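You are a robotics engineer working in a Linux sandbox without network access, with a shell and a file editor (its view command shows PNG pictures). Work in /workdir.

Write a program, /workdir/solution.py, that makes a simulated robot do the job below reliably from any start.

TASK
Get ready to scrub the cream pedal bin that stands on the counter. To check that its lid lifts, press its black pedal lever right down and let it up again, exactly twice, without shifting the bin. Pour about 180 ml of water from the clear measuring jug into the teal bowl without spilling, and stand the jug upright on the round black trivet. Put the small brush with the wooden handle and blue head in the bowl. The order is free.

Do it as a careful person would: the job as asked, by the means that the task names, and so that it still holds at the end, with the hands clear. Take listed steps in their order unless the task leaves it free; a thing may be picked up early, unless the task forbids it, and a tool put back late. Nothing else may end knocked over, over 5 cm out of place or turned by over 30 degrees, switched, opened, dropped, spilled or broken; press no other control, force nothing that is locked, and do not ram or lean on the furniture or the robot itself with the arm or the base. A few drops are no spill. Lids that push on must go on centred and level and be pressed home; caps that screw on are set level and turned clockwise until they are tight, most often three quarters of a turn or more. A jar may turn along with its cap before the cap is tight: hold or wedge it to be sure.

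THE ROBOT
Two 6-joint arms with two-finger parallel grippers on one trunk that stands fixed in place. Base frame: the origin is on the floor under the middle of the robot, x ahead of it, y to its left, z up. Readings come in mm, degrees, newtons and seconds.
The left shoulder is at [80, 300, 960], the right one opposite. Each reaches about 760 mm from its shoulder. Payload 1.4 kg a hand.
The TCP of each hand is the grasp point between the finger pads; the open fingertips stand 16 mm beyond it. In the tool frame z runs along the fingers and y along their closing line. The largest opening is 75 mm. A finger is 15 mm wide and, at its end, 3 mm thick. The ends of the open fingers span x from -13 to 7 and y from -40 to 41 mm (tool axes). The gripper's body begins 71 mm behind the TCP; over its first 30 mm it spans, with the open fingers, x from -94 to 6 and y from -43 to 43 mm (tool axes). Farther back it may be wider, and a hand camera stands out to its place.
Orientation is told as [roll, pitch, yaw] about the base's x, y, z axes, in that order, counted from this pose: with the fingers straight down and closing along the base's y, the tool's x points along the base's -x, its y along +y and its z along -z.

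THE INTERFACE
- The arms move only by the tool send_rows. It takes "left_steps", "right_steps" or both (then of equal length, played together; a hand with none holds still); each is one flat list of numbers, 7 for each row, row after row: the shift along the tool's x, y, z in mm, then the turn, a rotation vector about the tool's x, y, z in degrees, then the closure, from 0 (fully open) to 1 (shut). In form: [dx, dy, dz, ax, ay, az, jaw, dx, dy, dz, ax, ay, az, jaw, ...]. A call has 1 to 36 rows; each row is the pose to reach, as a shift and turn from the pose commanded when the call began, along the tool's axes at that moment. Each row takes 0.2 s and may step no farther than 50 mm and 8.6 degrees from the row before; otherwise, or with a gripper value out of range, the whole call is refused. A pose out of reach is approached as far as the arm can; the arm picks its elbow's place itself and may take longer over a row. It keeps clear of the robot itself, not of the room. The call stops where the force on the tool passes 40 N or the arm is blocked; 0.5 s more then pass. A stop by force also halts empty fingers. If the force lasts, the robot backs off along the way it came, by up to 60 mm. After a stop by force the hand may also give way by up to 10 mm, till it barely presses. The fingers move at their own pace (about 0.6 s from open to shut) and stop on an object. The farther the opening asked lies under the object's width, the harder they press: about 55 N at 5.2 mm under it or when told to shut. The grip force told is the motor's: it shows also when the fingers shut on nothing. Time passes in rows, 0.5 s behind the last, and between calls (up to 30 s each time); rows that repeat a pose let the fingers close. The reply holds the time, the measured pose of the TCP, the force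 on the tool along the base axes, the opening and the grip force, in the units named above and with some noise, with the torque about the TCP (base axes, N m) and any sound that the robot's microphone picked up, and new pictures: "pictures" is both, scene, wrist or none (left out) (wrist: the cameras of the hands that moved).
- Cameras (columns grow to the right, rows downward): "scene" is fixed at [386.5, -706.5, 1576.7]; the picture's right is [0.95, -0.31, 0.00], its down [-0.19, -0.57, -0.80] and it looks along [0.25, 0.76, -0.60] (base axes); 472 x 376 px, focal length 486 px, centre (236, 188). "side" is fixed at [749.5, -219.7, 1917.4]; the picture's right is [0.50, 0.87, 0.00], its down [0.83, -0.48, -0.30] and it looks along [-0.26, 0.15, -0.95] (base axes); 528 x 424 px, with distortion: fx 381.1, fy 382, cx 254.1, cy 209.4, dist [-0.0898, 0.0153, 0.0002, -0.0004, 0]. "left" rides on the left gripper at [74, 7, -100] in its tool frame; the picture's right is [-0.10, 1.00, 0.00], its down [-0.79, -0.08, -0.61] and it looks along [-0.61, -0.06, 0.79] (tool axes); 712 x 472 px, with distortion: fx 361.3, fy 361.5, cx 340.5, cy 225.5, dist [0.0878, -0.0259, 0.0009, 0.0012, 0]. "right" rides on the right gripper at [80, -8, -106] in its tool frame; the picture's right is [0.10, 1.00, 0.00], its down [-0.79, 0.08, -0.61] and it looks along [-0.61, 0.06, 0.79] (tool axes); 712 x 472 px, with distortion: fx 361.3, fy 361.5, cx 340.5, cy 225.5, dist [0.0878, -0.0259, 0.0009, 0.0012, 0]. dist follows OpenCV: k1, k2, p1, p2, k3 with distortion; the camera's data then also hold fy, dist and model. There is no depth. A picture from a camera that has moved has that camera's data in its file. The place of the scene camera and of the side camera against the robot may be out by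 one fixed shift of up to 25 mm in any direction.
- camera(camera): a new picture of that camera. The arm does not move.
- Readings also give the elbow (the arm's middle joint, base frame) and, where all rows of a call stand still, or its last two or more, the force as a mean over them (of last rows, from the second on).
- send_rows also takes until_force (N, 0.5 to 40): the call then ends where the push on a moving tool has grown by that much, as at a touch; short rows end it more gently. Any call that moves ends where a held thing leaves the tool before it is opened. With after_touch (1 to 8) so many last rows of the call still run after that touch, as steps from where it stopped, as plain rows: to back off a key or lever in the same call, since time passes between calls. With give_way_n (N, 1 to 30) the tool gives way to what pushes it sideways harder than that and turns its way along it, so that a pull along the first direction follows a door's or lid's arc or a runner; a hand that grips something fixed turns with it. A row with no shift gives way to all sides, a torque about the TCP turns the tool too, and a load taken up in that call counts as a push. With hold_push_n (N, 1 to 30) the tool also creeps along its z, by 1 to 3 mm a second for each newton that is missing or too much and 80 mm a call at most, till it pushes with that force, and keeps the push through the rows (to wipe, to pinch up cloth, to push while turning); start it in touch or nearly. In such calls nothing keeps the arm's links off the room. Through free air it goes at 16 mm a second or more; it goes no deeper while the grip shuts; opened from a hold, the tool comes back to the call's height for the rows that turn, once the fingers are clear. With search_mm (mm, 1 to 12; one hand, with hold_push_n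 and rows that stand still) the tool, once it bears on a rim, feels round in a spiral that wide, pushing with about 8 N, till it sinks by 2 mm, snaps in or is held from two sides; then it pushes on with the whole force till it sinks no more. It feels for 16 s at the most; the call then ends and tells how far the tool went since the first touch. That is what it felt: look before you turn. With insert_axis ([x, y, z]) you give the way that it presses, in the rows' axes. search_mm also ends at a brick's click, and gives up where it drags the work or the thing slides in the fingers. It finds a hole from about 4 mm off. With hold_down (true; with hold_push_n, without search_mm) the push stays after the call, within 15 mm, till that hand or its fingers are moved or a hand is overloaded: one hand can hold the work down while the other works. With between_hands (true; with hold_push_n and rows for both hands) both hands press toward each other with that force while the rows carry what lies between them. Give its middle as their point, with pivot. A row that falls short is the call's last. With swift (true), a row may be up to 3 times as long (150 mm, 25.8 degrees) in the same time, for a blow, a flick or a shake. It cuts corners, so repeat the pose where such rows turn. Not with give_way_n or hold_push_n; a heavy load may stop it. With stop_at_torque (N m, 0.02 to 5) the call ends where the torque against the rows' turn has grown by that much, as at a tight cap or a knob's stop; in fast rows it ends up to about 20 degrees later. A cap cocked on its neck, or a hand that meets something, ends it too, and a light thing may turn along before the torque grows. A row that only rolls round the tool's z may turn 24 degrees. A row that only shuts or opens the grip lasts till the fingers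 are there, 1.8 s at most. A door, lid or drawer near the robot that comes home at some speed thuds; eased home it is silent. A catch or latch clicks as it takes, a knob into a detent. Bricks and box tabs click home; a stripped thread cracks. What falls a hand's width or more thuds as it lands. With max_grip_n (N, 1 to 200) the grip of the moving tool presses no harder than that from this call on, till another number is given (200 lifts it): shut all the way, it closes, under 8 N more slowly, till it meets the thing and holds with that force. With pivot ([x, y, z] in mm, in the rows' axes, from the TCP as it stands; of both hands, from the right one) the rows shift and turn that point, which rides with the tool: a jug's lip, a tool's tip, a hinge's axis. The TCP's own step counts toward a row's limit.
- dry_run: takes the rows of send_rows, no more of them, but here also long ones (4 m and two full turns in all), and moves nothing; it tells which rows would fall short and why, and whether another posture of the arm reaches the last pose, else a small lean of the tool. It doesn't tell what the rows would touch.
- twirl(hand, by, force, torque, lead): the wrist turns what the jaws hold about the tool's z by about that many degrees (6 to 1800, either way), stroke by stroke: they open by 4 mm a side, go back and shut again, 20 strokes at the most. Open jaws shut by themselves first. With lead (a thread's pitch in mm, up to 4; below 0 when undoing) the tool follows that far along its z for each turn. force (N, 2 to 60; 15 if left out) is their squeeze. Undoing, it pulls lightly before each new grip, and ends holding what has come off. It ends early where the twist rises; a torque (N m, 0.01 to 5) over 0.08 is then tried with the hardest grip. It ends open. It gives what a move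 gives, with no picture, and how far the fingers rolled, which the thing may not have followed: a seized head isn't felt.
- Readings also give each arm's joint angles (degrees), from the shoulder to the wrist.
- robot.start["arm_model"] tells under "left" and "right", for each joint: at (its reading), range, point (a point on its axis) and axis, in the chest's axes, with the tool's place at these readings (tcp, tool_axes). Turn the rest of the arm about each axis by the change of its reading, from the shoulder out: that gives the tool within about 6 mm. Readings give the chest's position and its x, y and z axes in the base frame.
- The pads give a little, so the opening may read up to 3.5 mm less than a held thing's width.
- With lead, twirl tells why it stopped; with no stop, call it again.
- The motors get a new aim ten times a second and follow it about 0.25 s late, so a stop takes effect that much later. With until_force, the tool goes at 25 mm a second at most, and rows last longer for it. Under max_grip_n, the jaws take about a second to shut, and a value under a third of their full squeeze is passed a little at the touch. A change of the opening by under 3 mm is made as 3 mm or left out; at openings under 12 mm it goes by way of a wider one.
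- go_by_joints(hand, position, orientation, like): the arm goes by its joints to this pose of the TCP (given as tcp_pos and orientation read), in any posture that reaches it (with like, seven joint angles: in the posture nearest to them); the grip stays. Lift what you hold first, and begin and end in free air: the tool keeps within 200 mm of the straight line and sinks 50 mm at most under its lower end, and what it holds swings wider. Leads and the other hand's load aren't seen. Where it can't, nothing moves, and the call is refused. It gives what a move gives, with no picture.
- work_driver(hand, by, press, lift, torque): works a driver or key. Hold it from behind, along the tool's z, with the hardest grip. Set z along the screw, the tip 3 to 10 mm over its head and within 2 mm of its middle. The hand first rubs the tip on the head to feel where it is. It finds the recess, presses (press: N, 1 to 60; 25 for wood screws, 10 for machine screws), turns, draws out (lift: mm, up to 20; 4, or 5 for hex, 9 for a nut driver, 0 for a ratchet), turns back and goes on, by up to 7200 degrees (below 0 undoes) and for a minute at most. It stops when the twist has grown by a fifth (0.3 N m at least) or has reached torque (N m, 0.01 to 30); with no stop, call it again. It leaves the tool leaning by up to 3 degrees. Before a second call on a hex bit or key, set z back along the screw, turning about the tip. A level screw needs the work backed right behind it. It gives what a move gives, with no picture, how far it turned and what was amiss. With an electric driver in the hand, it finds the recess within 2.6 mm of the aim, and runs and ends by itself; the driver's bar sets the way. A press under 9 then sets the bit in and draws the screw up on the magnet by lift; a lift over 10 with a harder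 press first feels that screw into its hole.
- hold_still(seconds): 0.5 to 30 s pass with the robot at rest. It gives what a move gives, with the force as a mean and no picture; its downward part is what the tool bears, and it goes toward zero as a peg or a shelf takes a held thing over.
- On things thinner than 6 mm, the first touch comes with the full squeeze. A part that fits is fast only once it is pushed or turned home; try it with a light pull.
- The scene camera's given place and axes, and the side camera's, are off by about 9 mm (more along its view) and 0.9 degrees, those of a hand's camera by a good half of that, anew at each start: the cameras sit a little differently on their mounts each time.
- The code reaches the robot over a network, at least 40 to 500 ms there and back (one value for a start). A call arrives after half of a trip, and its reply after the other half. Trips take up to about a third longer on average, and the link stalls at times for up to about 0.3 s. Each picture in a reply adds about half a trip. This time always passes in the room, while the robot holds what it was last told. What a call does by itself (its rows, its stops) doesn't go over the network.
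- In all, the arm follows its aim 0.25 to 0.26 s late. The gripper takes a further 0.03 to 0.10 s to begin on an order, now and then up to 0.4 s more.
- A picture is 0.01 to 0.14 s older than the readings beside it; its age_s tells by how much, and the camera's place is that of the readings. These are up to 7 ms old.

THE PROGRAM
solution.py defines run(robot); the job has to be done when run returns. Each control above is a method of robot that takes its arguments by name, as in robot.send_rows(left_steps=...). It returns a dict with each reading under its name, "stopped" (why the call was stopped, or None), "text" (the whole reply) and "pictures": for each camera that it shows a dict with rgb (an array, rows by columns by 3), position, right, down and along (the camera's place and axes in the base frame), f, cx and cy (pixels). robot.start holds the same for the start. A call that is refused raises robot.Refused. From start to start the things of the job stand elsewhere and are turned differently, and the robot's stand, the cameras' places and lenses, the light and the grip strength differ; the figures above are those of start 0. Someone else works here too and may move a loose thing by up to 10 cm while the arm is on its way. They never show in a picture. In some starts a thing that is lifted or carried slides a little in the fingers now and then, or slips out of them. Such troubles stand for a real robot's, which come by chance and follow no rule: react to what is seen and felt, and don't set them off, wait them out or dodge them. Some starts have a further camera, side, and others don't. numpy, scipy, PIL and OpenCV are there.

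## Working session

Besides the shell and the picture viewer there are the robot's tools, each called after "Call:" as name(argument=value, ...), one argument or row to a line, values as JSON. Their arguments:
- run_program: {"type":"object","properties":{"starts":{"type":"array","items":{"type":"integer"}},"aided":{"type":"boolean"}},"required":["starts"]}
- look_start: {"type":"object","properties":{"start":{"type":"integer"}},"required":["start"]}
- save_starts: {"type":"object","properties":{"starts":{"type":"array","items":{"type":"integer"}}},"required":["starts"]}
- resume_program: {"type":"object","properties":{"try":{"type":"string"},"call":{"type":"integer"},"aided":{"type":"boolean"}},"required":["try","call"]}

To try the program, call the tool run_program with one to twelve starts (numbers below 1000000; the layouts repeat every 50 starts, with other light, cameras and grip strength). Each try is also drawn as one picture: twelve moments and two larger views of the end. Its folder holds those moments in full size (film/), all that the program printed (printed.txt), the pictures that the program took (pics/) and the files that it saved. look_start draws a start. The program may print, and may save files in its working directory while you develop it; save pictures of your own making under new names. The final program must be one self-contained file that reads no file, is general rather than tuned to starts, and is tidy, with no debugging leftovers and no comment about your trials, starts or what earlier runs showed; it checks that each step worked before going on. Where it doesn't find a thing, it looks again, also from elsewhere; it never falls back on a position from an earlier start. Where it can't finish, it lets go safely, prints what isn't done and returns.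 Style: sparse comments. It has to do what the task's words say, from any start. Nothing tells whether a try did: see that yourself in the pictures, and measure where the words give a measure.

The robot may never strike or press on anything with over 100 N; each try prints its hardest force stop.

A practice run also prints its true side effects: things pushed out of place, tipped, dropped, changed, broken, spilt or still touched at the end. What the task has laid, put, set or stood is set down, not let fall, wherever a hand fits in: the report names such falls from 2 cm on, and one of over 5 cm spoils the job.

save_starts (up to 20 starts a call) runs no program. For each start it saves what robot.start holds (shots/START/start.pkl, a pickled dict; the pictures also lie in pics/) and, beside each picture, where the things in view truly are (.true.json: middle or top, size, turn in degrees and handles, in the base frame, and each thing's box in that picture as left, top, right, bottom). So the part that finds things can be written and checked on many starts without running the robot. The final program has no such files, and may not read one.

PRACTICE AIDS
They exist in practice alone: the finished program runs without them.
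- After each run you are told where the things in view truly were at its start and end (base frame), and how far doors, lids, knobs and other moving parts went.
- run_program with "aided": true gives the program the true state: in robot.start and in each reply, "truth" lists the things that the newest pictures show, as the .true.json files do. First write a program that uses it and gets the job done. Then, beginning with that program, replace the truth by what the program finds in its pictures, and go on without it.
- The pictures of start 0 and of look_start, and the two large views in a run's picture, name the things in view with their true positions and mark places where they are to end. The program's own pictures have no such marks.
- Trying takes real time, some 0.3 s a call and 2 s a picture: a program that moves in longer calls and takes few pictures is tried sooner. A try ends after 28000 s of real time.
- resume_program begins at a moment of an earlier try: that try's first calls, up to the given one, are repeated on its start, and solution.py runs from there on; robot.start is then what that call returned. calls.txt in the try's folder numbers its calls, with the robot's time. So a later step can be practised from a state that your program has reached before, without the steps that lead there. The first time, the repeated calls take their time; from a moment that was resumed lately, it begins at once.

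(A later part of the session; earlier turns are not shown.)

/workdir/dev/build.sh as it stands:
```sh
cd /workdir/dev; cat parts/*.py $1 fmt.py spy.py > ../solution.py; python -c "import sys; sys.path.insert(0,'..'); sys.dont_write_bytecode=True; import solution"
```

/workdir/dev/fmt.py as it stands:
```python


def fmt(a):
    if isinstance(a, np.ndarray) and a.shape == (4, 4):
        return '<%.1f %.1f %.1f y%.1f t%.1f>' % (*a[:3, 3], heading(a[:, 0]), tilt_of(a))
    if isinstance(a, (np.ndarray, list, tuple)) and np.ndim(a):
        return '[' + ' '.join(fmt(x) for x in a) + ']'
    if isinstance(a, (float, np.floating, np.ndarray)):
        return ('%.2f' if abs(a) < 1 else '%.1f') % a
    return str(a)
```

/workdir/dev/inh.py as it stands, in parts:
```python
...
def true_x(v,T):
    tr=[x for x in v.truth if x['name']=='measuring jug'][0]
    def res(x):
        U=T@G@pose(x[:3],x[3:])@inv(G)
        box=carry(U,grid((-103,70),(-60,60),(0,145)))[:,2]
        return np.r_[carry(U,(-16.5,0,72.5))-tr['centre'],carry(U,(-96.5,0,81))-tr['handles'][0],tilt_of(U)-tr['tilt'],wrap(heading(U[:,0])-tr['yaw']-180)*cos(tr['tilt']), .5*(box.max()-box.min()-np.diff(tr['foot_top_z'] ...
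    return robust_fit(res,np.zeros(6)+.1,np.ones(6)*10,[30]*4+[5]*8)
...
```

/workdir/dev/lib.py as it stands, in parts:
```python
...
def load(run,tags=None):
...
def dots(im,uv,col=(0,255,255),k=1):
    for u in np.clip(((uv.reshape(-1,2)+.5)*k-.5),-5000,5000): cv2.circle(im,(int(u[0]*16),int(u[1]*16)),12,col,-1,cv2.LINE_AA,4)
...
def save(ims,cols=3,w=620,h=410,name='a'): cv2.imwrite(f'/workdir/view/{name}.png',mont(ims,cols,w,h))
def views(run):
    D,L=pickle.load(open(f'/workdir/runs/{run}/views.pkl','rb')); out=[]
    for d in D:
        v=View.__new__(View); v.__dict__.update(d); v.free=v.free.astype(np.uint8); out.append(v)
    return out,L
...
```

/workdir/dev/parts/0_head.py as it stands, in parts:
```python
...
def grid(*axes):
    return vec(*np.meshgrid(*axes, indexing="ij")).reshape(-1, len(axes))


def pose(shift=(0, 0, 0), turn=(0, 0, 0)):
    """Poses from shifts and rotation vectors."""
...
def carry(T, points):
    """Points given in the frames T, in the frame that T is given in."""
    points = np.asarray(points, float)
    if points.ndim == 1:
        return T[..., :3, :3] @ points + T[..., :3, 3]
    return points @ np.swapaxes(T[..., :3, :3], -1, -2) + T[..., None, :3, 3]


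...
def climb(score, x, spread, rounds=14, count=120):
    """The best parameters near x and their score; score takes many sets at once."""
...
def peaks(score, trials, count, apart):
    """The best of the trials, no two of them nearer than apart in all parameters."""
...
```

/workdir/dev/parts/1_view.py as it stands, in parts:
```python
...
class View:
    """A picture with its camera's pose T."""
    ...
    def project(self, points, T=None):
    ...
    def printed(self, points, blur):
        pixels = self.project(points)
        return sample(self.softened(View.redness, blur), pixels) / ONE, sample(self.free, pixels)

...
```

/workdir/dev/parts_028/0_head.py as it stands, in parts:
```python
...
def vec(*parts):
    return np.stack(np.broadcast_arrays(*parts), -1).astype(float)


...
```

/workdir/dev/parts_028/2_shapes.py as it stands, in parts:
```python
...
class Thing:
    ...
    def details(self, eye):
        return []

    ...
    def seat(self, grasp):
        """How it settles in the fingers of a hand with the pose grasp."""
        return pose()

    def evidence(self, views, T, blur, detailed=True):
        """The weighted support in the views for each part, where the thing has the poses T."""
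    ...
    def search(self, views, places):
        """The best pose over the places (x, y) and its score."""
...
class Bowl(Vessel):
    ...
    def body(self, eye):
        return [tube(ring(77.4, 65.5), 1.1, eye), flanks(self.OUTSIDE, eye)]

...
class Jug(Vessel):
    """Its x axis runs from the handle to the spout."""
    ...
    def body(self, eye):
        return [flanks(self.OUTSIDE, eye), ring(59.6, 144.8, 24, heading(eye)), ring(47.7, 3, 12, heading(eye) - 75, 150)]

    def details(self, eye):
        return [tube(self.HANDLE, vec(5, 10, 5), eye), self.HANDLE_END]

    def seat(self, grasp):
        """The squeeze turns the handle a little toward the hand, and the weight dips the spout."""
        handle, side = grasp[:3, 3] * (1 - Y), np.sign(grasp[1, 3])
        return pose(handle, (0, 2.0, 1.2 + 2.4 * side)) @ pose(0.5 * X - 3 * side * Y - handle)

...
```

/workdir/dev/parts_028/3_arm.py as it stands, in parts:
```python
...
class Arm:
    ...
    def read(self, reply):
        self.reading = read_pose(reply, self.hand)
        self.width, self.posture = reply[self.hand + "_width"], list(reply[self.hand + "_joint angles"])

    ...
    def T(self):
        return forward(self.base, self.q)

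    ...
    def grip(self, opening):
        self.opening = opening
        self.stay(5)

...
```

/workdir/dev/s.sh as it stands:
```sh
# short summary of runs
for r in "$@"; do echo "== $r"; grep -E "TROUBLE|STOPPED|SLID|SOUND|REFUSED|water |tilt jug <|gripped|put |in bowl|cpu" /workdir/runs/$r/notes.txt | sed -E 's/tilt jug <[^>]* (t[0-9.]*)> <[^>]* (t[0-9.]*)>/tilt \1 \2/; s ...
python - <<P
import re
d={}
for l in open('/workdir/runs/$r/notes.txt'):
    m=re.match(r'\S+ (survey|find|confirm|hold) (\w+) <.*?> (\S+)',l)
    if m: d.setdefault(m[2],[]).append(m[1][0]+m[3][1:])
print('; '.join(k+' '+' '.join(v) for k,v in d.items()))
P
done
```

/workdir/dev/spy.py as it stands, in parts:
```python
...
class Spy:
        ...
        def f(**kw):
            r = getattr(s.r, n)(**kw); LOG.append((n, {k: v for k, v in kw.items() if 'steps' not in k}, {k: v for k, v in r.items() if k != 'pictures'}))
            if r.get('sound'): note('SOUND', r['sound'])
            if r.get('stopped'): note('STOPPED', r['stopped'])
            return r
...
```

```bash
cd /workdir; sh dev/build.sh; sh dev/s.sh 029_start54 029_start59; grep -hE "TROUBLE|STOPPED|SLID|REFUSED|hold" runs/029_start5[0137]/notes.txt | cut -c1-150
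```

```text
== 029_start54
53/17 water jug 266.4 38.0 0.32 0.16 9.6 
64/19 gripped jug 9.6 <-94.7 7.8 86.3 y87.9 t111.2> TRUE<696 -224 916 y91 t1>
118/25 tilt t72.0 t72.2 152.9 113.5 TRUE<635 -117 1061 y-64 t72>
121/26 tilt t74.3 t74.6 178.8 87.5 TRUE<634 -114 1066 y-66 t75>
136/31 put jug <482.2 -249.6 933.9 y130.0 t0.5> TRUE<486 -246 934 y129 t0>
144/34 water jug 84.6 13.5 0.34 0.13 2.1 
148/36 water bowl 188.1 29.9 0.46 0.13 1.2 
168/42 gripped brush 15.9 <-141.1 -0.6 17.2 y-179.4 t134.4> TRUE<574 -97 916 y1 t0>
177/45 put brush <596.2 -12.8 948.0 y30.1 t19.2> TRUE<602 -7 947 y31 t19>
185/48 inbowl 0.39 [0.22 0.33 0.49 0.51] [39.8 22.9 20.9] TRUE<602 -7 946 y31 t20>
187/48 cpu 177 time 493.8 
bin s.38 f.34 c.36 c.38; bowl s.38 f.35 c.36 c.35 c.36 f.35 f.37 c.36; trivet s.44 f.43; brush s.38 f.42 c.42 c.40 h.28 h.28; jug s.38 f.42 c.37 c.38 h.35 h.28 h.32 h.31 h.31 f.39
== 029_start59
52/17 water jug 235.3 34.0 0.28 0.17 11.4 
64/19 gripped jug 9.6 <-94.9 8.4 81.9 y88.0 t111.7> TRUE<630 -148 916 y90 t1>
78/25 tilt t75.0 t75.0 155.1 80.2 TRUE<582 -65 1072 y-67 t75>
81/26 tilt t77.6 t77.6 179.9 55.4 TRUE<581 -63 1075 y-69 t78>
94/31 put jug <457.7 -197.7 933.3 y119.9 t0.6> TRUE<448 -199 934 y118 t0>
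102/34 water jug 58.8 10.0 0.29 0.10 2.1 
106/36 water bowl 186.9 29.8 0.56 0.13 1.3 
124/42 gripped brush 15.9 <-140.1 -0.1 17.9 y179.7 t139.2> TRUE<524 -48 916 y0 t0>
133/45 put brush <557.3 18.5 948.1 y-30.2 t19.2> TRUE<553 17 948 y-30 t19>
141/48 inbowl 0.40 [0.22 0.33 0.51 0.54] [40.3 -22.8 23.0] TRUE<552 17 946 y-30 t20>
143/48 cpu 170 time 420.8 
bin s.36 f.38 c.37 c.42; bowl s.39 f.37 c.40 c.40 c.39 f.39 f.39 c.34; trivet s.45 f.41; brush s.37 f.42 c.42 c.42 h.33 h.32; jug s.42 f.37 c.38 c.40 h.32 h.28 h.32 h.33 h.32 f.38
78/20 hold jug <722.0 -210.4 941.7 y86.0 t2.5> 0.32 0.32 [0.05 -0.95 -0.82] [0.86 -0.30 -0.86] TRUE<727 -211 941 y85 t3>
91/22 hold jug <684.2 -178.5 956.2 y108.6 t1.0> 0.30 0.30 [0.09 -0.98 0.53] [0.83 0.32 -1.2] TRUE<688 -180 955 y108 t1>
112/24 hold jug <688.6 -191.5 990.4 y113.1 t52.1> 0.29 0.13 [-0.06 -0.71 -6.7] [-1.2 -0.10 0.97] TRUE<675 -153 1046 y-68 t53>
112/24 SLID 
142/28 hold jug <555.4 -241.5 968.9 y99.9 t0.1> 0.33 0.33 [-0.08 -0.33 -5.5] [-1.2 0.22 0.18] TRUE<557 -244 966 y100 t1>
77/20 hold jug <722.0 -174.6 943.5 y95.9 t2.0> 0.31 0.30 [0.29 0.18 1.2] [0.33 0.09 -1.1] TRUE<726 -173 943 y96 t2>
87/22 hold jug <682.0 -129.6 950.3 y107.9 t1.2> 0.32 0.33 [-0.66 1.9 1.3] [0.47 0.35 -2.0] TRUE<686 -130 949 y109 t1>
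108/24 hold jug <685.1 -139.1 992.2 y111.6 t50.9> 0.27 0.27 [0.08 -0.42 -0.27] [0.71 -0.15 0.19] TRUE<674 -96 1050 y-71 t52>
138/28 hold jug <541.0 -275.6 960.1 y110.7 t0.8> 0.32 0.30 [-0.09 -0.03 -7.7] [-0.55 -0.55 1.0] TRUE<544 -276 960 y110 t1>
82/20 hold jug <609.4 -167.0 942.3 y90.9 t5.9> 0.31 0.22 [0.21 -0.66 -6.2] [5.2 -0.10 0.36] TRUE<610 -156 938 y93 t6>
82/20 SLID 
86/22 hold jug <643.9 -110.5 954.3 y131.1 t0.3> 0.28 0.28 [0.13 -1.3 -7.9] [5.2 -0.42 1.7] TRUE<639 -101 953 y131 t1>
106/24 hold jug <651.1 -118.6 997.4 y131.9 t53.5> 0.31 0.31 [-0.07 -0.19 -8.0] [5.2 -0.47 0.78] TRUE<616 -75 1051 y-47 t54>
134/28 hold jug <452.0 -219.7 959.2 y130.1 t1.0> 0.30 0.22 [0.16 -0.63 -14.7] [4.8 -0.87 0.35] TRUE<450 -214 957 y131 t1>
134/28 SLID 
```

Call:
run_program(
  starts=[50,51,53,56,57,60],
  aided=true,
)

```text
start 50: the program ran to its end; ended at 379 s after 199 calls; force stops 0; side effects: none; picture: runs/030_start50/film.png
truly, at the start (base frame, mm): pedal middle [570.0, 200.0, 954.0], turned to -0.0 degrees (shut 0.0, open 6.0); measuring jug middle [743.0, -224.0, 987.0], turned -96.0 degrees; teal bowl middle [630.0, -20.0, 949.0], turned -90.0 degrees; trivet top [560.0, -240.0, 933.0], turned -90.0 degrees; pastry brush middle [550.0, -98.0, 921.0], turned 0.0 degrees; trivet middle [560.0, -240.0, 924.0], turned -90.0 degrees; front right burner knob middle [574.0, 570.0, 848.0], turned to 0.0 degrees (shut 0.0, open 190.0); pedal bin middle [720.0, 200.0, 1087.0], turned -90.0 degrees; mushroom gills middle [571.0, -574.0, 940.0], turned -90.0 degrees; mushroom gills middle [563.0, -584.0, 940.0], turned -90.0 degrees; mushroom gills middle [590.0, -571.0, 940.0], turned -90.0 degrees; mushroom gills middle [562.0, -606.0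, 940.0], turned -90.0 degrees; mushroom gills middle [609.0, -574.0, 940.0], turned -90.0 degrees; back right burner knob middle [574.0, 670.0, 848.0], turned to 0.0 degrees (shut 0.0, open 190.0); top kitchen unit drawer middle [788.0, 194.0, 790.0], slid to 0.0 (shut 0.0, open 635.0); portobello mushroom middle [590.0, -600.0, 933.0], turned -90.0 degrees
truly, at the end (base frame, mm): pedal middle [570.0, 200.0, 954.0], turned to -0.0 degrees (shut 0.0, open 6.0); measuring jug middle [563.0, -258.0, 1005.0], turned -82.0 degrees; teal bowl middle [630.0, -20.0, 949.0], turned -90.0 degrees; trivet top [560.0, -240.0, 933.0], turned -90.0 degrees; pastry brush middle [591.0, -43.0, 977.0], turned 30.0 degrees; mushroom gills middle [563.0, -584.0, 940.0], turned -90.0 degrees; mushroom gills middle [571.0, -574.0, 940.0], turned -90.0 degrees; mushroom gills middle [562.0, -606.0, 940.0], turned -90.0 degrees; mushroom gills middle [590.0, -571.0, 940.0], turned -90.0 degrees; mushroom gills middle [566.0, -622.0, 940.0], turned -90.0 degrees; mushroom stem middle [590.0, -600.0, 951.0], turned -90.0 degrees; trivet middle [560.0, -240.0, 924.0], turned -90.0 degrees; portobello mushroom middle [590.0, -600.0, 933.0], turned -90.0 degrees; mushroom gills middle [609.0, -574.0, 940.0], turned -90.0 degrees; mushroom gills middle [578.0, -628.0, 940.0], turned -90.0 degrees; mushroom gills middle [617.0, -584.0, 940.0], turned -90.0 degrees
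truly, parts that move: pedal turns from 0 (shut) to 6 (open) degrees: -0 at the start, -0 to 6.5 on the way, -0 at the end; front right burner knob turns from 0 (shut) to 190 (open) degrees: 0 at the start, 0 to 0 on the way, 0 at the end; back right burner knob turns from 0 (shut) to 190 (open) degrees: 0 at the start, 0 to 0 on the way, 0 at the end; top kitchen unit drawer slides from 0 (shut) to 635 (open) mm: 0 at the start, 0 to 0 on the way, 0 at the end; left pot cupboard door turns from 0 (shut) to 108 (open) degrees: 0 at the start, 0 to 0 on the way, 0 at the end; pedal bin lid turns from 0 (shut) to 94 (open) degrees: -0 at the start, -0 to -0 on the way, -0 at the end; second kitchen unit drawer slides from 0 (shut) to 635 (open) mm: 0 at the start, 0 to 0 on the way, 0 at the end

start 51: the program ran to its end; ended at 374 s after 212 calls; force stops 0; side effects: none; picture: runs/030_start51/film.png
truly, at the start (base frame, mm): pedal middle [570.0, 250.0, 954.0], turned to -0.0 degrees (shut 0.0, open 6.0); measuring jug middle [730.0, -165.0, 987.0], turned -90.0 degrees; teal bowl middle [630.0, 30.0, 949.0], turned -90.0 degrees; trivet top [551.0, -228.0, 933.0], turned -89.0 degrees; pastry brush middle [550.0, -48.0, 921.0], turned 0.0 degrees; trivet middle [551.0, -228.0, 924.0], turned -89.0 degrees; pedal bin middle [720.0, 250.0, 1087.0], turned -90.0 degrees; mushroom gills middle [571.0, -524.0, 940.0], turned -90.0 degrees; mushroom gills middle [563.0, -534.0, 940.0], turned -90.0 degrees; mushroom gills middle [590.0, -521.0, 940.0], turned -90.0 degrees; mushroom gills middle [562.0, -556.0, 940.0], turned -90.0 degrees; front right burner knob middle [574.0, 620.0, 848.0], turned to 0.0 degrees (shut 0.0, open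 190.0); mushroom gills middle [609.0, -524.0, 940.0], turned -90.0 degrees; mushroom gills middle [566.0, -572.0, 940.0], turned -90.0 degrees; portobello mushroom middle [590.0, -550.0, 933.0], turned -90.0 degrees; mushroom stem middle [590.0, -550.0, 951.0], turned -90.0 degrees
truly, at the end (base frame, mm): pedal middle [570.0, 250.0, 954.0], turned to -0.0 degrees (shut 0.0, open 6.0); measuring jug middle [554.0, -242.0, 1005.0], turned -70.0 degrees; teal bowl middle [630.0, 30.0, 949.0], turned -90.0 degrees; trivet top [551.0, -228.0, 933.0], turned -89.0 degrees; pastry brush middle [588.0, 45.0, 978.0], turned -20.0 degrees; mushroom gills middle [563.0, -534.0, 940.0], turned -90.0 degrees; mushroom gills middle [562.0, -556.0, 940.0], turned -90.0 degrees; mushroom gills middle [571.0, -524.0, 940.0], turned -90.0 degrees; mushroom gills middle [566.0, -572.0, 940.0], turned -90.0 degrees; mushroom gills middle [590.0, -521.0, 940.0], turned -90.0 degrees; mushroom stem middle [590.0, -550.0, 951.0], turned -90.0 degrees; mushroom gills middle [578.0, -578.0, 940.0], turned -90.0 degrees; portobello mushroom middle [590.0, -550.0, 933.0], turned -90.0 degrees; mushroom gills middle [609.0, -524.0, 940.0], turned -90.0 degrees; trivet middle [551.0, -228.0, 924.0], turned -89.0 degrees; mushroom gills middle [602.0, -578.0, 940.0], turned -90.0 degrees
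truly, parts that move: pedal turns from 0 (shut) to 6 (open) degrees: -0 at the start, -0 to 6.5 on the way, -0 at the end; front right burner knob turns from 0 (shut) to 190 (open) degrees: 0 at the start, 0 to 0 on the way, 0 at the end; pedal bin lid turns from 0 (shut) to 94 (open) degrees: -0 at the start, -0 to -0 on the way, -0 at the end; top kitchen unit drawer slides from 0 (shut) to 635 (open) mm: 0 at the start, 0 to 0 on the way, 0 at the end; second kitchen unit drawer slides from 0 (shut) to 635 (open) mm: 0 at the start, 0 to 0 on the way, 0 at the end

start 53: the program ran to its end; ended at 377 s after 209 calls; force stops 0; side effects: none; picture: runs/030_start53/film.png
truly, at the start (base frame, mm): pedal middle [570.0, 250.0, 954.0], turned to -0.0 degrees (shut 0.0, open 6.0); measuring jug middle [742.0, -189.0, 987.0], turned -85.0 degrees; teal bowl middle [630.0, 30.0, 949.0], turned -90.0 degrees; trivet top [547.0, -275.0, 933.0], turned 76.0 degrees; pastry brush middle [559.0, -88.0, 921.0], turned -3.0 degrees; trivet middle [547.0, -275.0, 924.0], turned 76.0 degrees; pedal bin middle [720.0, 250.0, 1087.0], turned -90.0 degrees; mushroom gills middle [571.0, -524.0, 940.0], turned -90.0 degrees; mushroom gills middle [563.0, -534.0, 940.0], turned -90.0 degrees; mushroom gills middle [590.0, -521.0, 940.0], turned -90.0 degrees; mushroom gills middle [562.0, -556.0, 940.0], turned -90.0 degrees; front right burner knob middle [574.0, 620.0, 848.0], turned to 0.0 degrees (shut 0.0, open 190.0); mushroom gills middle [609.0, -524.0, 940.0], turned -90.0 degrees; mushroom gills middle [566.0, -572.0, 940.0], turned -90.0 degrees; portobello mushroom middle [590.0, -550.0, 933.0], turned -90.0 degrees; mushroom stem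 middle [590.0, -550.0, 951.0], turned -90.0 degrees
truly, at the end (base frame, mm): pedal middle [570.0, 250.0, 954.0], turned to -0.0 degrees (shut 0.0, open 6.0); measuring jug middle [549.0, -291.0, 1005.0], turned -70.0 degrees; teal bowl middle [630.0, 30.0, 949.0], turned -90.0 degrees; trivet top [547.0, -275.0, 933.0], turned 76.0 degrees; pastry brush middle [590.0, 54.0, 976.0], turned -30.0 degrees; mushroom gills middle [563.0, -534.0, 940.0], turned -90.0 degrees; mushroom gills middle [562.0, -556.0, 940.0], turned -90.0 degrees; mushroom gills middle [571.0, -524.0, 940.0], turned -90.0 degrees; mushroom gills middle [566.0, -572.0, 940.0], turned -90.0 degrees; mushroom gills middle [590.0, -521.0, 940.0], turned -90.0 degrees; trivet middle [547.0, -275.0, 924.0], turned 76.0 degrees; mushroom stem middle [590.0, -550.0, 951.0], turned -90.0 degrees; mushroom gills middle [578.0, -578.0, 940.0], turned -90.0 degrees; portobello mushroom middle [590.0, -550.0, 933.0], turned -90.0 degrees; mushroom gills middle [609.0, -524.0, 940.0], turned -90.0 degrees; mushroom gills middle [602.0, -578.0, 940.0], turned -90.0 degrees
truly, parts that move: pedal turns from 0 (shut) to 6 (open) degrees: -0 at the start, -0 to 6.5 on the way, -0 at the end; front right burner knob turns from 0 (shut) to 190 (open) degrees: 0 at the start, 0 to 0 on the way, 0 at the end; pedal bin lid turns from 0 (shut) to 94 (open) degrees: -0 at the start, -0 to -0 on the way, -0 at the end; top kitchen unit drawer slides from 0 (shut) to 635 (open) mm: 0 at the start, 0 to 0 on the way, 0 at the end; second kitchen unit drawer slides from 0 (shut) to 635 (open) mm: 0 at the start, 0 to 0 on the way, 0 at the end

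start 56: the program ran to its end; ended at 376 s after 205 calls; force stops 0; side effects: none; picture: runs/030_start56/film.png
truly, at the start (base frame, mm): pedal middle [570.0, 250.0, 954.0], turned to -0.0 degrees (shut 0.0, open 6.0); measuring jug middle [730.0, -165.0, 987.0], turned -90.0 degrees; teal bowl middle [630.0, 30.0, 949.0], turned -90.0 degrees; trivet top [547.0, -199.0, 933.0], turned -169.0 degrees; pastry brush middle [550.0, -48.0, 921.0], turned 0.0 degrees; trivet middle [547.0, -199.0, 924.0], turned -169.0 degrees; pedal bin middle [720.0, 250.0, 1087.0], turned -90.0 degrees; mushroom gills middle [571.0, -524.0, 940.0], turned -90.0 degrees; mushroom gills middle [563.0, -534.0, 940.0], turned -90.0 degrees; mushroom gills middle [590.0, -521.0, 940.0], turned -90.0 degrees; mushroom gills middle [562.0, -556.0, 940.0], turned -90.0 degrees; front right burner knob middle [574.0, 620.0, 848.0], turned to 0.0 degrees (shut 0.0, open 190.0); mushroom gills middle [609.0, -524.0, 940.0], turned -90.0 degrees; mushroom gills middle [566.0, -572.0, 940.0], turned -90.0 degrees; portobello mushroom middle [590.0, -550.0, 933.0], turned -90.0 degrees; mushroom stem middle [590.0, -550.0, 951.0], turned -90.0 degrees
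truly, at the end (base frame, mm): pedal middle [570.0, 250.0, 954.0], turned to -0.0 degrees (shut 0.0, open 6.0); measuring jug middle [554.0, -215.0, 1005.0], turned -69.0 degrees; teal bowl middle [630.0, 30.0, 949.0], turned -90.0 degrees; trivet top [547.0, -199.0, 933.0], turned -169.0 degrees; pastry brush middle [591.0, 55.0, 977.0], turned -29.0 degrees; mushroom gills middle [563.0, -534.0, 940.0], turned -90.0 degrees; mushroom gills middle [562.0, -556.0, 940.0], turned -90.0 degrees; mushroom gills middle [571.0, -524.0, 940.0], turned -90.0 degrees; mushroom gills middle [566.0, -572.0, 940.0], turned -90.0 degrees; mushroom gills middle [590.0, -521.0, 940.0], turned -90.0 degrees; mushroom stem middle [590.0, -550.0, 951.0], turned -90.0 degrees; mushroom gills middle [578.0, -578.0, 940.0], turned -90.0 degrees; portobello mushroom middle [590.0, -550.0, 933.0], turned -90.0 degrees; mushroom gills middle [609.0, -524.0, 940.0], turned -90.0 degrees; mushroom gills middle [602.0, -578.0, 940.0], turned -90.0 degrees; mushroom gills middle [617.0, -534.0, 940.0], turned -90.0 degrees
truly, parts that move: pedal turns from 0 (shut) to 6 (open) degrees: -0 at the start, -0 to 6.5 on the way, -0 at the end; front right burner knob turns from 0 (shut) to 190 (open) degrees: 0 at the start, 0 to 0 on the way, 0 at the end; pedal bin lid turns from 0 (shut) to 94 (open) degrees: -0 at the start, -0 to -0 on the way, -0 at the end; top kitchen unit drawer slides from 0 (shut) to 635 (open) mm: 0 at the start, 0 to 0 on the way, 0 at the end; second kitchen unit drawer slides from 0 (shut) to 635 (open) mm: 0 at the start, 0 to 0 on the way, 0 at the end

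start 57: the program ran to its end; ended at 378 s after 185 calls; force stops 0; side effects: none; picture: runs/030_start57/film.png
truly, at the start (base frame, mm): pedal middle [470.0, 250.0, 954.0], turned to -0.0 degrees (shut 0.0, open 6.0); measuring jug middle [630.0, -165.0, 987.0], turned -90.0 degrees; teal bowl middle [530.0, 30.0, 949.0], turned -90.0 degrees; trivet top [452.0, -214.0, 933.0], turned -179.0 degrees; pastry brush middle [450.0, -48.0, 921.0], turned 0.0 degrees; trivet middle [452.0, -214.0, 924.0], turned -179.0 degrees; mushroom gills middle [471.0, -524.0, 940.0], turned -90.0 degrees; mushroom gills middle [463.0, -534.0, 940.0], turned -90.0 degrees; mushroom gills middle [490.0, -521.0, 940.0], turned -90.0 degrees; mushroom gills middle [462.0, -556.0, 940.0], turned -90.0 degrees; mushroom gills middle [509.0, -524.0, 940.0], turned -90.0 degrees; mushroom gills middle [466.0, -572.0, 940.0], turned -90.0 degrees; portobello mushroom middle [490.0, -550.0, 933.0], turned -90.0 degrees; mushroom stem middle [490.0, -550.0, 951.0], turned -90.0 degrees; mushroom gills middle [517.0, -534.0, 940.0], turned -90.0 degrees; mushroom gills middle [478.0, -578.0, 940.0], turned -90.0 degrees
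truly, at the end (base frame, mm): pedal middle [470.0, 250.0, 954.0], turned to -0.0 degrees (shut 0.0, open 6.0); measuring jug middle [460.0, -217.0, 1005.0], turned -48.0 degrees; teal bowl middle [530.0, 30.0, 949.0], turned -90.0 degrees; trivet top [452.0, -214.0, 933.0], turned -179.0 degrees; pastry brush middle [491.0, 52.0, 977.0], turned -28.0 degrees; mushroom gills middle [463.0, -534.0, 940.0], turned -90.0 degrees; mushroom gills middle [471.0, -524.0, 940.0], turned -90.0 degrees; mushroom gills middle [462.0, -556.0, 940.0], turned -90.0 degrees; mushroom gills middle [490.0, -521.0, 940.0], turned -90.0 degrees; mushroom gills middle [466.0, -572.0, 940.0], turned -90.0 degrees; mushroom stem middle [490.0, -550.0, 951.0], turned -90.0 degrees; mushroom gills middle [509.0, -524.0, 940.0], turned -90.0 degrees; portobello mushroom middle [490.0, -550.0, 933.0], turned -90.0 degrees; mushroom gills middle [478.0, -578.0, 940.0], turned -90.0 degrees; mushroom gills middle [517.0, -534.0, 940.0], turned -90.0 degrees; mushroom gills middle [502.0, -578.0, 940.0], turned -90.0 degrees
truly, parts that move: pedal turns from 0 (shut) to 6 (open) degrees: -0 at the start, -0 to 6.5 on the way, -0 at the end; pedal bin lid turns from 0 (shut) to 94 (open) degrees: -0 at the start, -0 to -0 on the way, -0 at the end; top kitchen unit drawer slides from 0 (shut) to 635 (open) mm: 0 at the start, 0 to 0 on the way, 0 at the end; front right burner knob turns from 0 (shut) to 190 (open) degrees: 0 at the start, 0 to 0 on the way, 0 at the end; second kitchen unit drawer slides from 0 (shut) to 635 (open) mm: 0 at the start, 0 to 0 on the way, 0 at the end; kitchen timer dial turns from 0 (shut) to 355 (open) degrees: 0 at the start, 0 to 0 on the way, 0 at the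 end; back right burner knob turns from 0 (shut) to 190 (open) degrees: 0 at the start, 0 to 0 on the way, 0 at the end

start 60: the program ran to its end; ended at 339 s after 182 calls; force stops 0; side effects: none; picture: runs/030_start60/film.png
truly, at the start (base frame, mm): pedal middle [470.0, 250.0, 954.0], turned to -0.0 degrees (shut 0.0, open 6.0); measuring jug middle [630.0, -165.0, 987.0], turned -90.0 degrees; teal bowl middle [530.0, 30.0, 949.0], turned -90.0 degrees; trivet top [451.0, -278.0, 933.0], turned -82.0 degrees; pastry brush middle [450.0, -48.0, 921.0], turned 0.0 degrees; mushroom gills middle [463.0, -534.0, 940.0], turned -90.0 degrees; mushroom gills middle [462.0, -556.0, 940.0], turned -90.0 degrees; mushroom gills middle [471.0, -524.0, 940.0], turned -90.0 degrees; mushroom gills middle [466.0, -572.0, 940.0], turned -90.0 degrees; mushroom gills middle [490.0, -521.0, 940.0], turned -90.0 degrees; mushroom stem middle [490.0, -550.0, 951.0], turned -90.0 degrees; portobello mushroom middle [490.0, -550.0, 933.0], turned -90.0 degrees; mushroom gills middle [478.0, -578.0, 940.0], turned -90.0 degrees; mushroom gills middle [509.0, -524.0, 940.0], turned -90.0 degrees; trivet middle [451.0, -278.0, 924.0], turned -82.0 degrees; mushroom gills middle [502.0, -578.0, 940.0], turned -90.0 degrees
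truly, at the end (base frame, mm): pedal middle [470.0, 250.0, 954.0], turned to -0.0 degrees (shut 0.0, open 6.0); measuring jug middle [460.0, -294.0, 1005.0], turned -52.0 degrees; teal bowl middle [530.0, 30.0, 949.0], turned -90.0 degrees; trivet top [451.0, -278.0, 933.0], turned -82.0 degrees; pastry brush middle [491.0, 53.0, 977.0], turned -30.0 degrees; mushroom gills middle [463.0, -534.0, 940.0], turned -90.0 degrees; mushroom gills middle [471.0, -524.0, 940.0], turned -90.0 degrees; mushroom gills middle [462.0, -556.0, 940.0], turned -90.0 degrees; mushroom gills middle [490.0, -521.0, 940.0], turned -90.0 degrees; mushroom gills middle [466.0, -572.0, 940.0], turned -90.0 degrees; mushroom stem middle [490.0, -550.0, 951.0], turned -90.0 degrees; portobello mushroom middle [490.0, -550.0, 933.0], turned -90.0 degrees; mushroom gills middle [509.0, -524.0, 940.0], turned -90.0 degrees; mushroom gills middle [478.0, -578.0, 940.0], turned -90.0 degrees; trivet middle [451.0, -278.0, 924.0], turned -82.0 degrees; mushroom gills middle [517.0, -534.0, 940.0], turned -90.0 degrees
truly, parts that move: pedal turns from 0 (shut) to 6 (open) degrees: -0 at the start, -0 to 6.5 on the way, -0 at the end; pedal bin lid turns from 0 (shut) to 94 (open) degrees: -0 at the start, -0 to -0 on the way, -0 at the end; front right burner knob turns from 0 (shut) to 190 (open) degrees: 0 at the start, 0 to 0 on the way, 0 at the end; top kitchen unit drawer slides from 0 (shut) to 635 (open) mm: 0 at the start, 0 to 0 on the way, 0 at the end; kitchen timer dial turns from 0 (shut) to 355 (open) degrees: 0 at the start, 0 to 0 on the way, 0 at the end
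```

```bash
cd /workdir; cat > dev/s.py <<'E'
import re,sys,glob,os
for d in sorted(sum((glob.glob('/workdir/runs/'+a+'*') for a in sys.argv[1:]),[])):
    N=open(d+'/notes.txt').read(); S={}
    for m in re.finditer(r'^\S+ (survey|find|confirm|hold) (\w+) <.*?> (\S+)',N,re.M): S.setdefault(m[1][0]+m[2],[]).append(float(m[3]))
    w=re.findall(r'water (\w)\w+ (\S+) \S+ (\S+)',N)
    print('==',os.path.basename(d),' '.join(f'{a}{float(b):.0f}({c[1:]})' for a,b,c in w),'tilts',*[f'{a}/{b}' for a,b in re.findall(r'tilt jug <.*? t(\S+)>.*?(?:TRUE<.* t(\d+)>)? *$',N,re.M)],'bear',*[f'{float(z):.0f}' for z in re.findall(r'bear .*?\] \[\S+ \S+ (\S+)\]',N)],'inbowl',*re.findall(r'in bowl brush <.*?> (\S+)',N),'low:',*[f'{k}{min(v)}' for k,v in S.items() if min(v)<.29],*re.findall(r'cpu.*',N))
    L=N.splitlines()
    for i,l in enumerate(L):
        if re.search('TROUBLE|STOPPED|REFUSED|SOUND',l): print('    ',l[:140])
        if 'SLID' in l: print('     SLID',re.sub(r'<.*?> ','',L[i-1],1)[:130])
    print(open(d+'/printed.txt').read()[-600:],end='')
E
python dev/s.py 030
```

```text
== 030_start50 j262(.33) j74(.35) b191(.45) tilts 72.6/73 74.7/75 bear -2 -30 5 -2 -30 5 inbowl 0.37 low: hbrush0.27 cpu 70 time 379.2 
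== 030_start51 j290(.31) j107(.32) b192(.55) tilts 70.4/71 72.2/72 bear -2 -29 6 -2 -29 7 inbowl 0.35 low: hjug0.25 hbrush0.25 cpu 76 time 373.7 
     SLID 110/24 hold jug 0.25 0.12 [0.25 -1.9 -7.0] [-2.5 -0.03 0.95] TRUE<676 -103 1044 y-68 t51>
     SLID 141/28 hold jug 0.31 0.16 [0.01 -3.7 -18.3] [3.2 -0.18 1.3] TRUE<548 -227 954 y110 t5>
== 030_start53 j285(.33) j93(.34) b197(.45) tilts 70.4/71 73.0/74 bear -1 -28 8 -1 -29 8 inbowl 0.39 low: hjug0.26 cpu 72 time 376.8 
     SLID 142/28 hold jug 0.33 0.18 [0.14 0.68 -10.6] [0.43 -0.71 1.8] TRUE<542 -276 956 y110 t0>
== 030_start56 j232(.29) j59(.31) b178(.48) tilts 75.6/76 77.5/78 bear -1 -28 8 -1 -29 7 inbowl 0.39 low: hjug0.23 cpu 72 time 376.1 
== 030_start57 j239(.29) j59(.36) b181(.53) tilts 74.3/75 77.3/78 bear -2 -30 9 -2 -29 9 inbowl 0.40 low: hjug0.28 cpu 77 time 377.8 
== 030_start60 j281(.31) j96(.32) b187(.56) tilts 70.8/72 73.0/74 bear -2 -29 8 -2 -30 8 inbowl 0.41 low: cpu 76 time 338.8 /workdir/dev/s.py:10: DeprecationWarning: 'count' is passed as positional argument
  if 'SLID' in l: print('     SLID',re.sub(r'<.*?> ','',L[i-1],1)[:130])
```

```bash
cd /workdir/dev; sed -i "s/L\[i-1\],1)/L[i-1],count=1)/" s.py; cat > t51.py <<'E'
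from inh import *
import os
D=[]
for d in sorted(glob.glob('../runs/0[123]*')):
    run=os.path.basename(d)
    if run[:3] not in('014','019','020','028','029','030') or not os.path.exists(d+'/views.pkl'): continue
    V,L=views(run); N=open(d+'/notes.txt').read().splitlines()
    ids=sorted({int(re.match(r'\d+/(\d+)',l)[1]) for l in N if 'hold jug' in l or re.search(r'tilt jug (TRUE|$)',l)})
    if not ids: continue
    l=[l for l in N if 'approach jug' in l][-1]; a,b=[np.array(m.split()[:3],float) for m in re.findall(r'<(.*?)>',l)]
    h0=V[ids[0]].hold
    if run<'019': h0=h0@Jug().seat(inv(h0))
    out=[]
    for i in ids:
        v=V[i]; A=v.T@inv(v.mount)
        try: x=true_x(v,pose(b-a)@A@h0)
        except IndexError: continue
        D.append((run,i,v.__dict__,A,h0,x)); out.append(f'{i}:{x[2]:.0f},{x[3]:.0f},{x[4]:.0f}')
    print(run,*out)
pickle.dump(D,open('inhand.pkl','wb'))
E
python t51.py
```

```text
014_start0 20:-1,1,-1 22:-0,1,-0 24:-4,1,0 27:-5,2,0 30:-10,4,-1 34:-9,5,-0 36:-8,4,-0
014_start8 20:-2,-2,-1 22:-5,-1,-0 24:-5,-1,-0 27:-4,-1,-1 30:-4,-1,-0 33:-4,-1,-1 36:-4,-1,-0 40:-3,-1,-0 42:-2,-1,-0
019_start17 20:-4,1,0 22:-2,-1,1 26:-3,1,0 28:-6,1,1 29:-5,1,0 31:-3,-0,0 32:-5,1,0 34:-5,0,-0 37:-6,0,-0
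019_start24 20:-5,1,-0 22:-2,0,-0 24:-7,3,0 25:-7,1,0 27:-4,-0,0 28:-7,0,1 30:-4,1,-1 33:-4,0,-0
019_start26 20:-4,1,-0 28:-3,1,-0 31:-3,-1,1 34:-4,1,0
019_start5 20:-3,0,0 22:-5,-0,-0 24:-5,-1,-1 25:-4,0,-1 30:-5,-0,-0 32:-5,-2,-0 33:-4,-0,-1 38:-4,-0,-0 40:-4,-1,-0 41:-4,1,-1 46:-4,-1,-0 48:-5,-1,-1 49:-3,1,-1 51:-2,-0,-1 54:-3,0,-1
020_start102 20:-3,2,-1 22:-0,-1,-0 24:-4,3,-0 26:-3,0,0 27:-3,0,0 28:-2,-0,-0 31:-2,-0,-0
020_start26 26:-4,0,-0 30:-3,1,-0 32:-4,-0,0 34:-10,-0,1 35:-10,-1,0 36:-8,1,1 39:-9,-2,0
020_start29 20:-3,1,-0 22:-4,0,-1 24:-4,4,1 26:-3,-1,0 27:-3,-1,0 28:-9,0,-0 31:-9,-0,0
020_start55 28:-3,-1,0 30:-10,0,-1 32:-7,1,-0 34:-18,7,-1 35:-17,-2,-0 36:-18,1,4 39:-25,-1,0
028_start17 20:-4,1,-0 22:-3,1,-0 24:-6,2,-0 26:-6,0,0 27:-6,0,0 28:-6,1,-1 31:-5,0,-0
028_start26 20:-4,1,-0 22:-3,1,0 24:-5,1,0 26:-5,-0,0 27:-5,-0,0 28:-2,1,0 31:-2,1,1
028_start58 20:-3,-1,-0 22:-6,0,-1 24:-4,-1,-1 26:-3,-0,-1 27:-3,0,-1 28:-4,-1,-0 31:-4,1,-0
028_start77 20:-2,1,-0 22:-0,1,-0 24:-5,5,-0 26:-4,0,0 27:-5,1,0 28:-1,1,-0 31:-2,1,-0
029_start54 20:-4,1,-0 22:-1,1,-0 24:-4,2,-0 26:-3,1,-0 27:-3,-1,0 28:-4,-1,-0 31:-3,-1,0
029_start59 20:-1,1,-0 22:-1,-0,-1 24:-5,2,0 26:-5,1,0 27:-5,0,0 28:-1,-1,-1 31:-2,1,-1
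030_start50 20:-3,1,-0 22:-2,1,-0 24:-5,1,0 26:-4,0,0 27:-4,1,0 28:-4,-0,-0 31:-3,1,0
030_start51 20:-5,2,-0 22:-6,1,-0 24:-15,-0,0 26:-17,1,0 27:-17,-0,-0 28:-21,3,1 31:-21,2,0
030_start53 20:-4,1,-0 22:-3,1,0 24:-3,1,0 26:-8,0,0 27:-7,-1,0 28:-13,1,0 31:-13,-0,0
030_start56 20:-4,1,-1 22:-3,-1,-0 24:-7,2,0 26:-7,-0,-0 27:-7,0,0 28:-4,1,-0 31:-3,1,-0
030_start57 20:-4,1,-0 22:-2,1,0 24:-6,0,0 26:-7,0,0 27:-6,-0,0 28:-10,1,1 31:-9,1,1
030_start60 20:-4,2,-1 22:-1,1,0 24:-5,2,0 26:-5,3,0 27:-5,-0,1 28:-2,1,-0 31:-2,1,-0
```

```bash
cd /workdir/dev; cat > t52.py <<'E'
from inh import *
def data():
    out=[]
    for run,i,d,A,h0,x in pickle.load(open('inhand.pkl','rb')):
        v=View.__new__(View); v.__dict__.update({k:y for k,y in d.items() if k not in('edges','tints','redness')}); out.append((run,i,v,A,h0,x))
    return out
if __name__=='__main__':
  J=Jug(); ims=[]
  for run,i,v,A,h0,x in data():
    if (run,i) in [('030_start51',20),('030_start51',24),('030_start51',28),('030_start57',20),('030_start57',26),('030_start57',28)]:
        T=A@h0; eye=carry(inv(T),v.eye); P=np.vstack([carry(T,o[0]) for o in J.body(eye)+J.details(eye)])
        im=(255*(v.rgb[...,::-1]/255)**.8).astype(np.uint8).copy(); dots(im,v.project(P)); dots(im,v.project(carry(T,J.prints[0])),(255,0,0)); ims.append(im[::-1,::-1])
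  save(ims)
E
python t52.py
```

```text
(no output)
```

View /workdir/view/a.png

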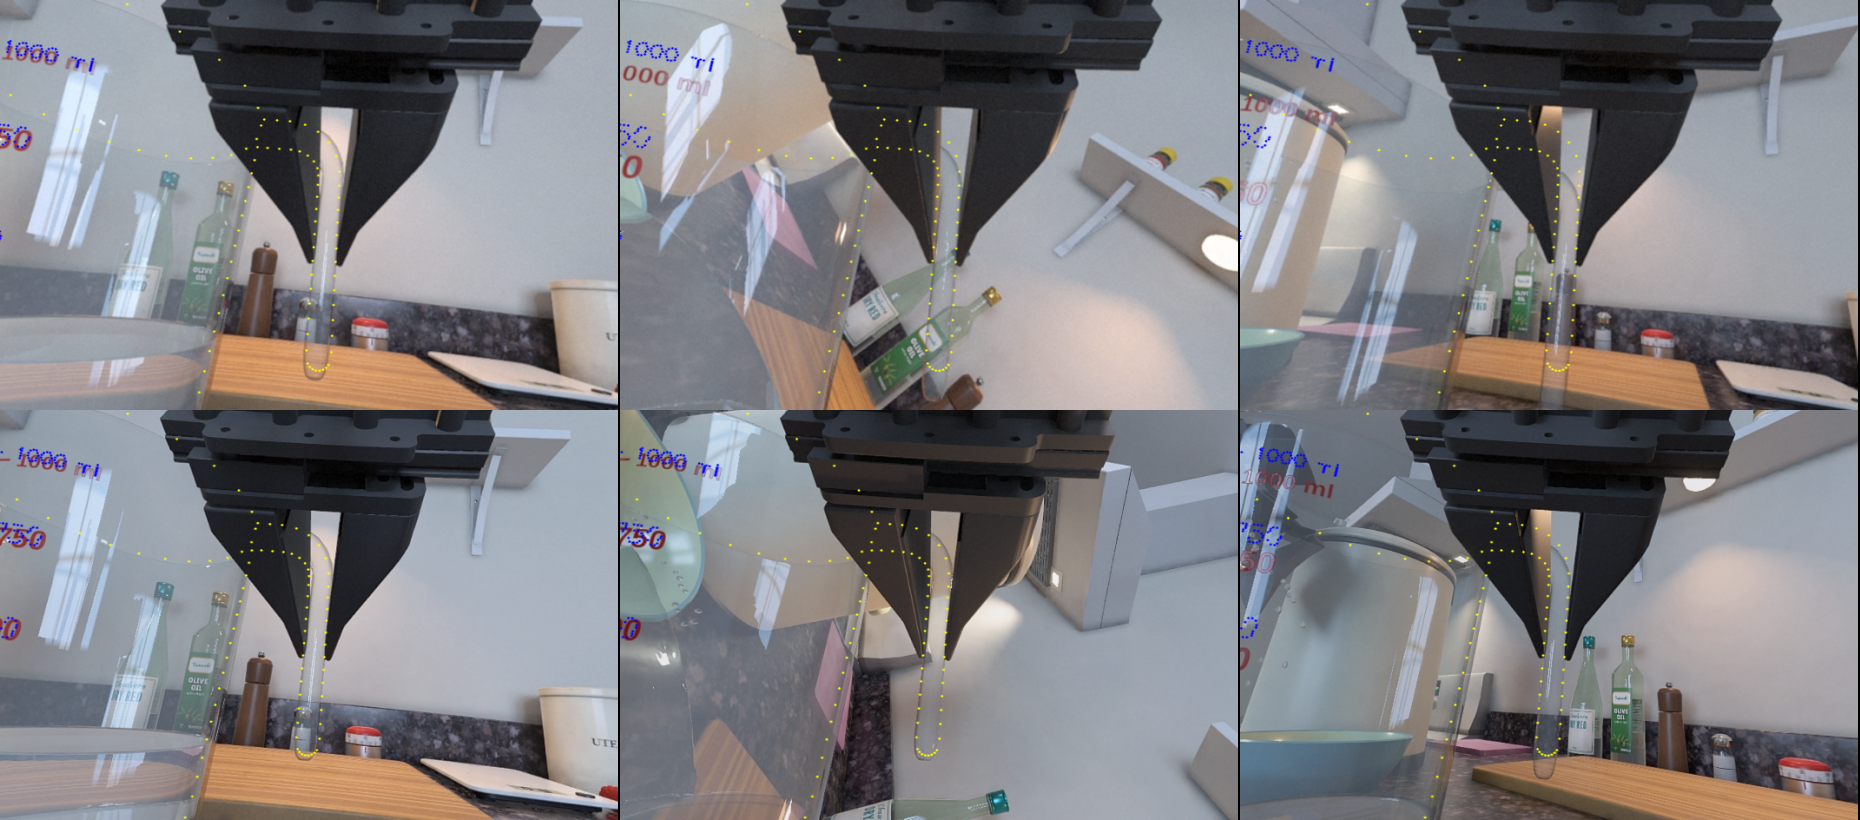

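```bash
cd /workdir/dev; cat > t53.py <<'E'
from t52 import *
from multiprocessing import Pool
cv2.setNumThreads(1)
D=data(); J=Jug()
def job(k):
    run,i,v,A,h0,x=D[k]; grip=pose(inv(h0)[:3,3])
    slid=lambda x: A@h0@grip@pose(x[...,:3],x[...,3:])@inv(grip)
    ev=lambda x,b: J.evidence([v],slid(x),b)
    G=grid(0,np.arange(-4,4.5,1.3),np.arange(-27,3,1.2),np.arange(-7.5,8,1.5),0,0)
    out=[]
    for y in peaks(lambda x: ev(x,2.5).mean(1),G,12,2.5)+[np.zeros(6)]:
        for b in (2.0,0.7):
            s=b*vec(.2,.5,.5,.5,.2,.4); y0=y
            y,sc=climb(lambda z: ev(z,b).mean(1)-.0005*(((z-y0)/s)**2).sum(1),y0,s,9,72)
        out.append(np.r_[y,ev(y,0.7)])
    return run,i,x,np.array(out)
with Pool(2) as p: R=p.map(job,range(len(D)))
pickle.dump(R,open('cand.pkl','wb'))
E
time OMP_NUM_THREADS=1 python t53.py; cat > t54.py <<'E'
import pickle,numpy as np
R=pickle.load(open('cand.pkl','rb')); last=None
for run,i,x,C in R:
    s=C[:,6:].mean(1)-0.0008*(C[:,3]**2+C[:,1]**2); b=s.argmax(); far=(abs(C[:,2]-C[b,2])>4)|(abs(C[:,3]-C[b,3])>2.5)
    if run!=last: print('\n'+run[:3]+'_'+run[9:],end=' '); last=run
    bad=abs(C[b,2]-x[2]-3.7)>5.5
    print('%s%.0f,%.0f(%.0f-%.0f)'%('!'*int(bad),C[b,2],C[b,3],100*s[b],100*s[far].max() if far.any() else 0),end=' ')
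E
python t54.py | sed 's/-0\([,(]\)/0\1/g'
```

```text
014_0 3,0(31-23) 1,1(30-17) 1,1(26-25) -1,3(29-25) -11,5(28-21) -10,5(24-18) !-10,5(30-21) 
014_8 0,2(38-30) 1,0(32-29) -1,2(35-29) 1,1(38-32) 1,1(36-32) 1,1(34-31) 1,1(33-32) 1,0(35-29) 0,1(34-29) 
019_17 -2,0(18-18) -3,-6(22-22) 0,-1(25-19) !-21,-3(20-18) !-20,-1(22-18) !-10,-6(20-18) !-7,-4(22-19) -5,0(19-17) -5,-2(19-19) 
019_24 -1,0(31-16) 0,0(30-18) 1,1(32-17) -1,1(30-19) -1,1(34-18) 0,1(34-20) -1,0(31-16) -1,1(33-21) 
019_26 2,0(30-18) 3,-2(28-22) 2,-1(32-19) 2,-2(30-25) 
019_5 -2,3(35-30) -2,3(37-33) -2,2(37-30) -2,2(43-34) -1,2(33-31) 0,2(35-34) -2,2(43-36) 0,1(35-32) 0,1(34-34) -1,2(42-36) -1,3(31-30) -2,3(35-29) -2,2(41-36) -1,2(36-31) -1,2(36-34) 
020_102 0,0(29-15) 1,-1(34-21) 0,0(33-14) 0,0(32-18) 0,0(30-17) 1,-1(38-20) 1,-1(36-22) 
020_26 1,0(32-22) 2,-1(33-23) 1,-1(30-20) -5,-4(24-19) -5,-2(23-22) -5,-4(32-27) -6,-4(32-21) 
020_29 0,0(31-21) 0,0(32-21) 0,1(30-18) 0,1(27-18) 0,1(29-20) -4,-1(38-24) -5,-2(40-25) 
020_55 -2,3(38-32) -6,4(34-31) -7,5(38-33) -17,1(44-39) -17,1(45-38) !-22,-2(34-31) -23,-1(36-31) 
028_17 1,-8(19-18) !-11,-4(21-21) !-23,-3(19-19) !-10,-7(23-21) !-9,0(21-19) -1,2(22-18) -1,2(21-17) 
028_26 -1,0(26-18) 1,-2(28-19) -1,0(26-18) -1,1(22-21) -1,0(22-18) 3,-1(35-31) 3,-1(33-24) 
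028_58 -2,1(35-29) -1,1(31-24) 0,0(34-32) -2,1(39-33) -2,1(39-29) -2,2(37-31) -2,2(36-32) 
028_77 0,0(28-19) 0,0(26-17) -1,1(29-17) 0,1(31-21) 0,0(33-20) 3,-4(24-21) -1,0(29-28) 
029_54 0,0(35-15) 1,-1(32-17) 0,1(32-19) 0,1(29-18) 1,1(29-20) 2,-1(33-22) 1,-1(36-15) 
029_59 2,0(34-20) 1,0(33-22) 2,0(33-20) 1,0(31-19) 1,0(32-20) 0,-1(34-24) 1,-1(35-25) 
030_50 1,1(35-20) 1,1(34-21) 2,1(30-17) 1,1(34-18) 1,1(30-17) 1,1(39-20) 1,1(38-20) 
030_51 0,-1(27-17) -2,-2(26-16) -8,-2(26-15) -10,1(27-25) -12,1(25-20) -19,3(30-20) -18,3(29-23) 
030_53 0,1(29-23) 2,1(34-22) -1,1(26-20) -4,-1(26-21) -3,-1(31-21) -7,-1(33-26) -7,1(33-21) 
030_56 -2,1(28-20) -1,1(27-21) -1,1(23-22) -1,1(28-22) -1,1(28-22) 0,0(27-21) -1,0(30-22) 
030_57 0,0(32-17) 0,0(29-18) 1,0(34-18) -1,0(31-17) -1,0(34-22) -5,-5(27-26) -5,-6(26-24) 
030_60 1,0(34-18) -1,1(35-19) 0,1(37-23) -1,1(36-19) 0,0(38-21) 1,1(36-23) 0,2(35-24) 
real	1m45.983s
user	3m25.194s
sys	0m2.607s
```

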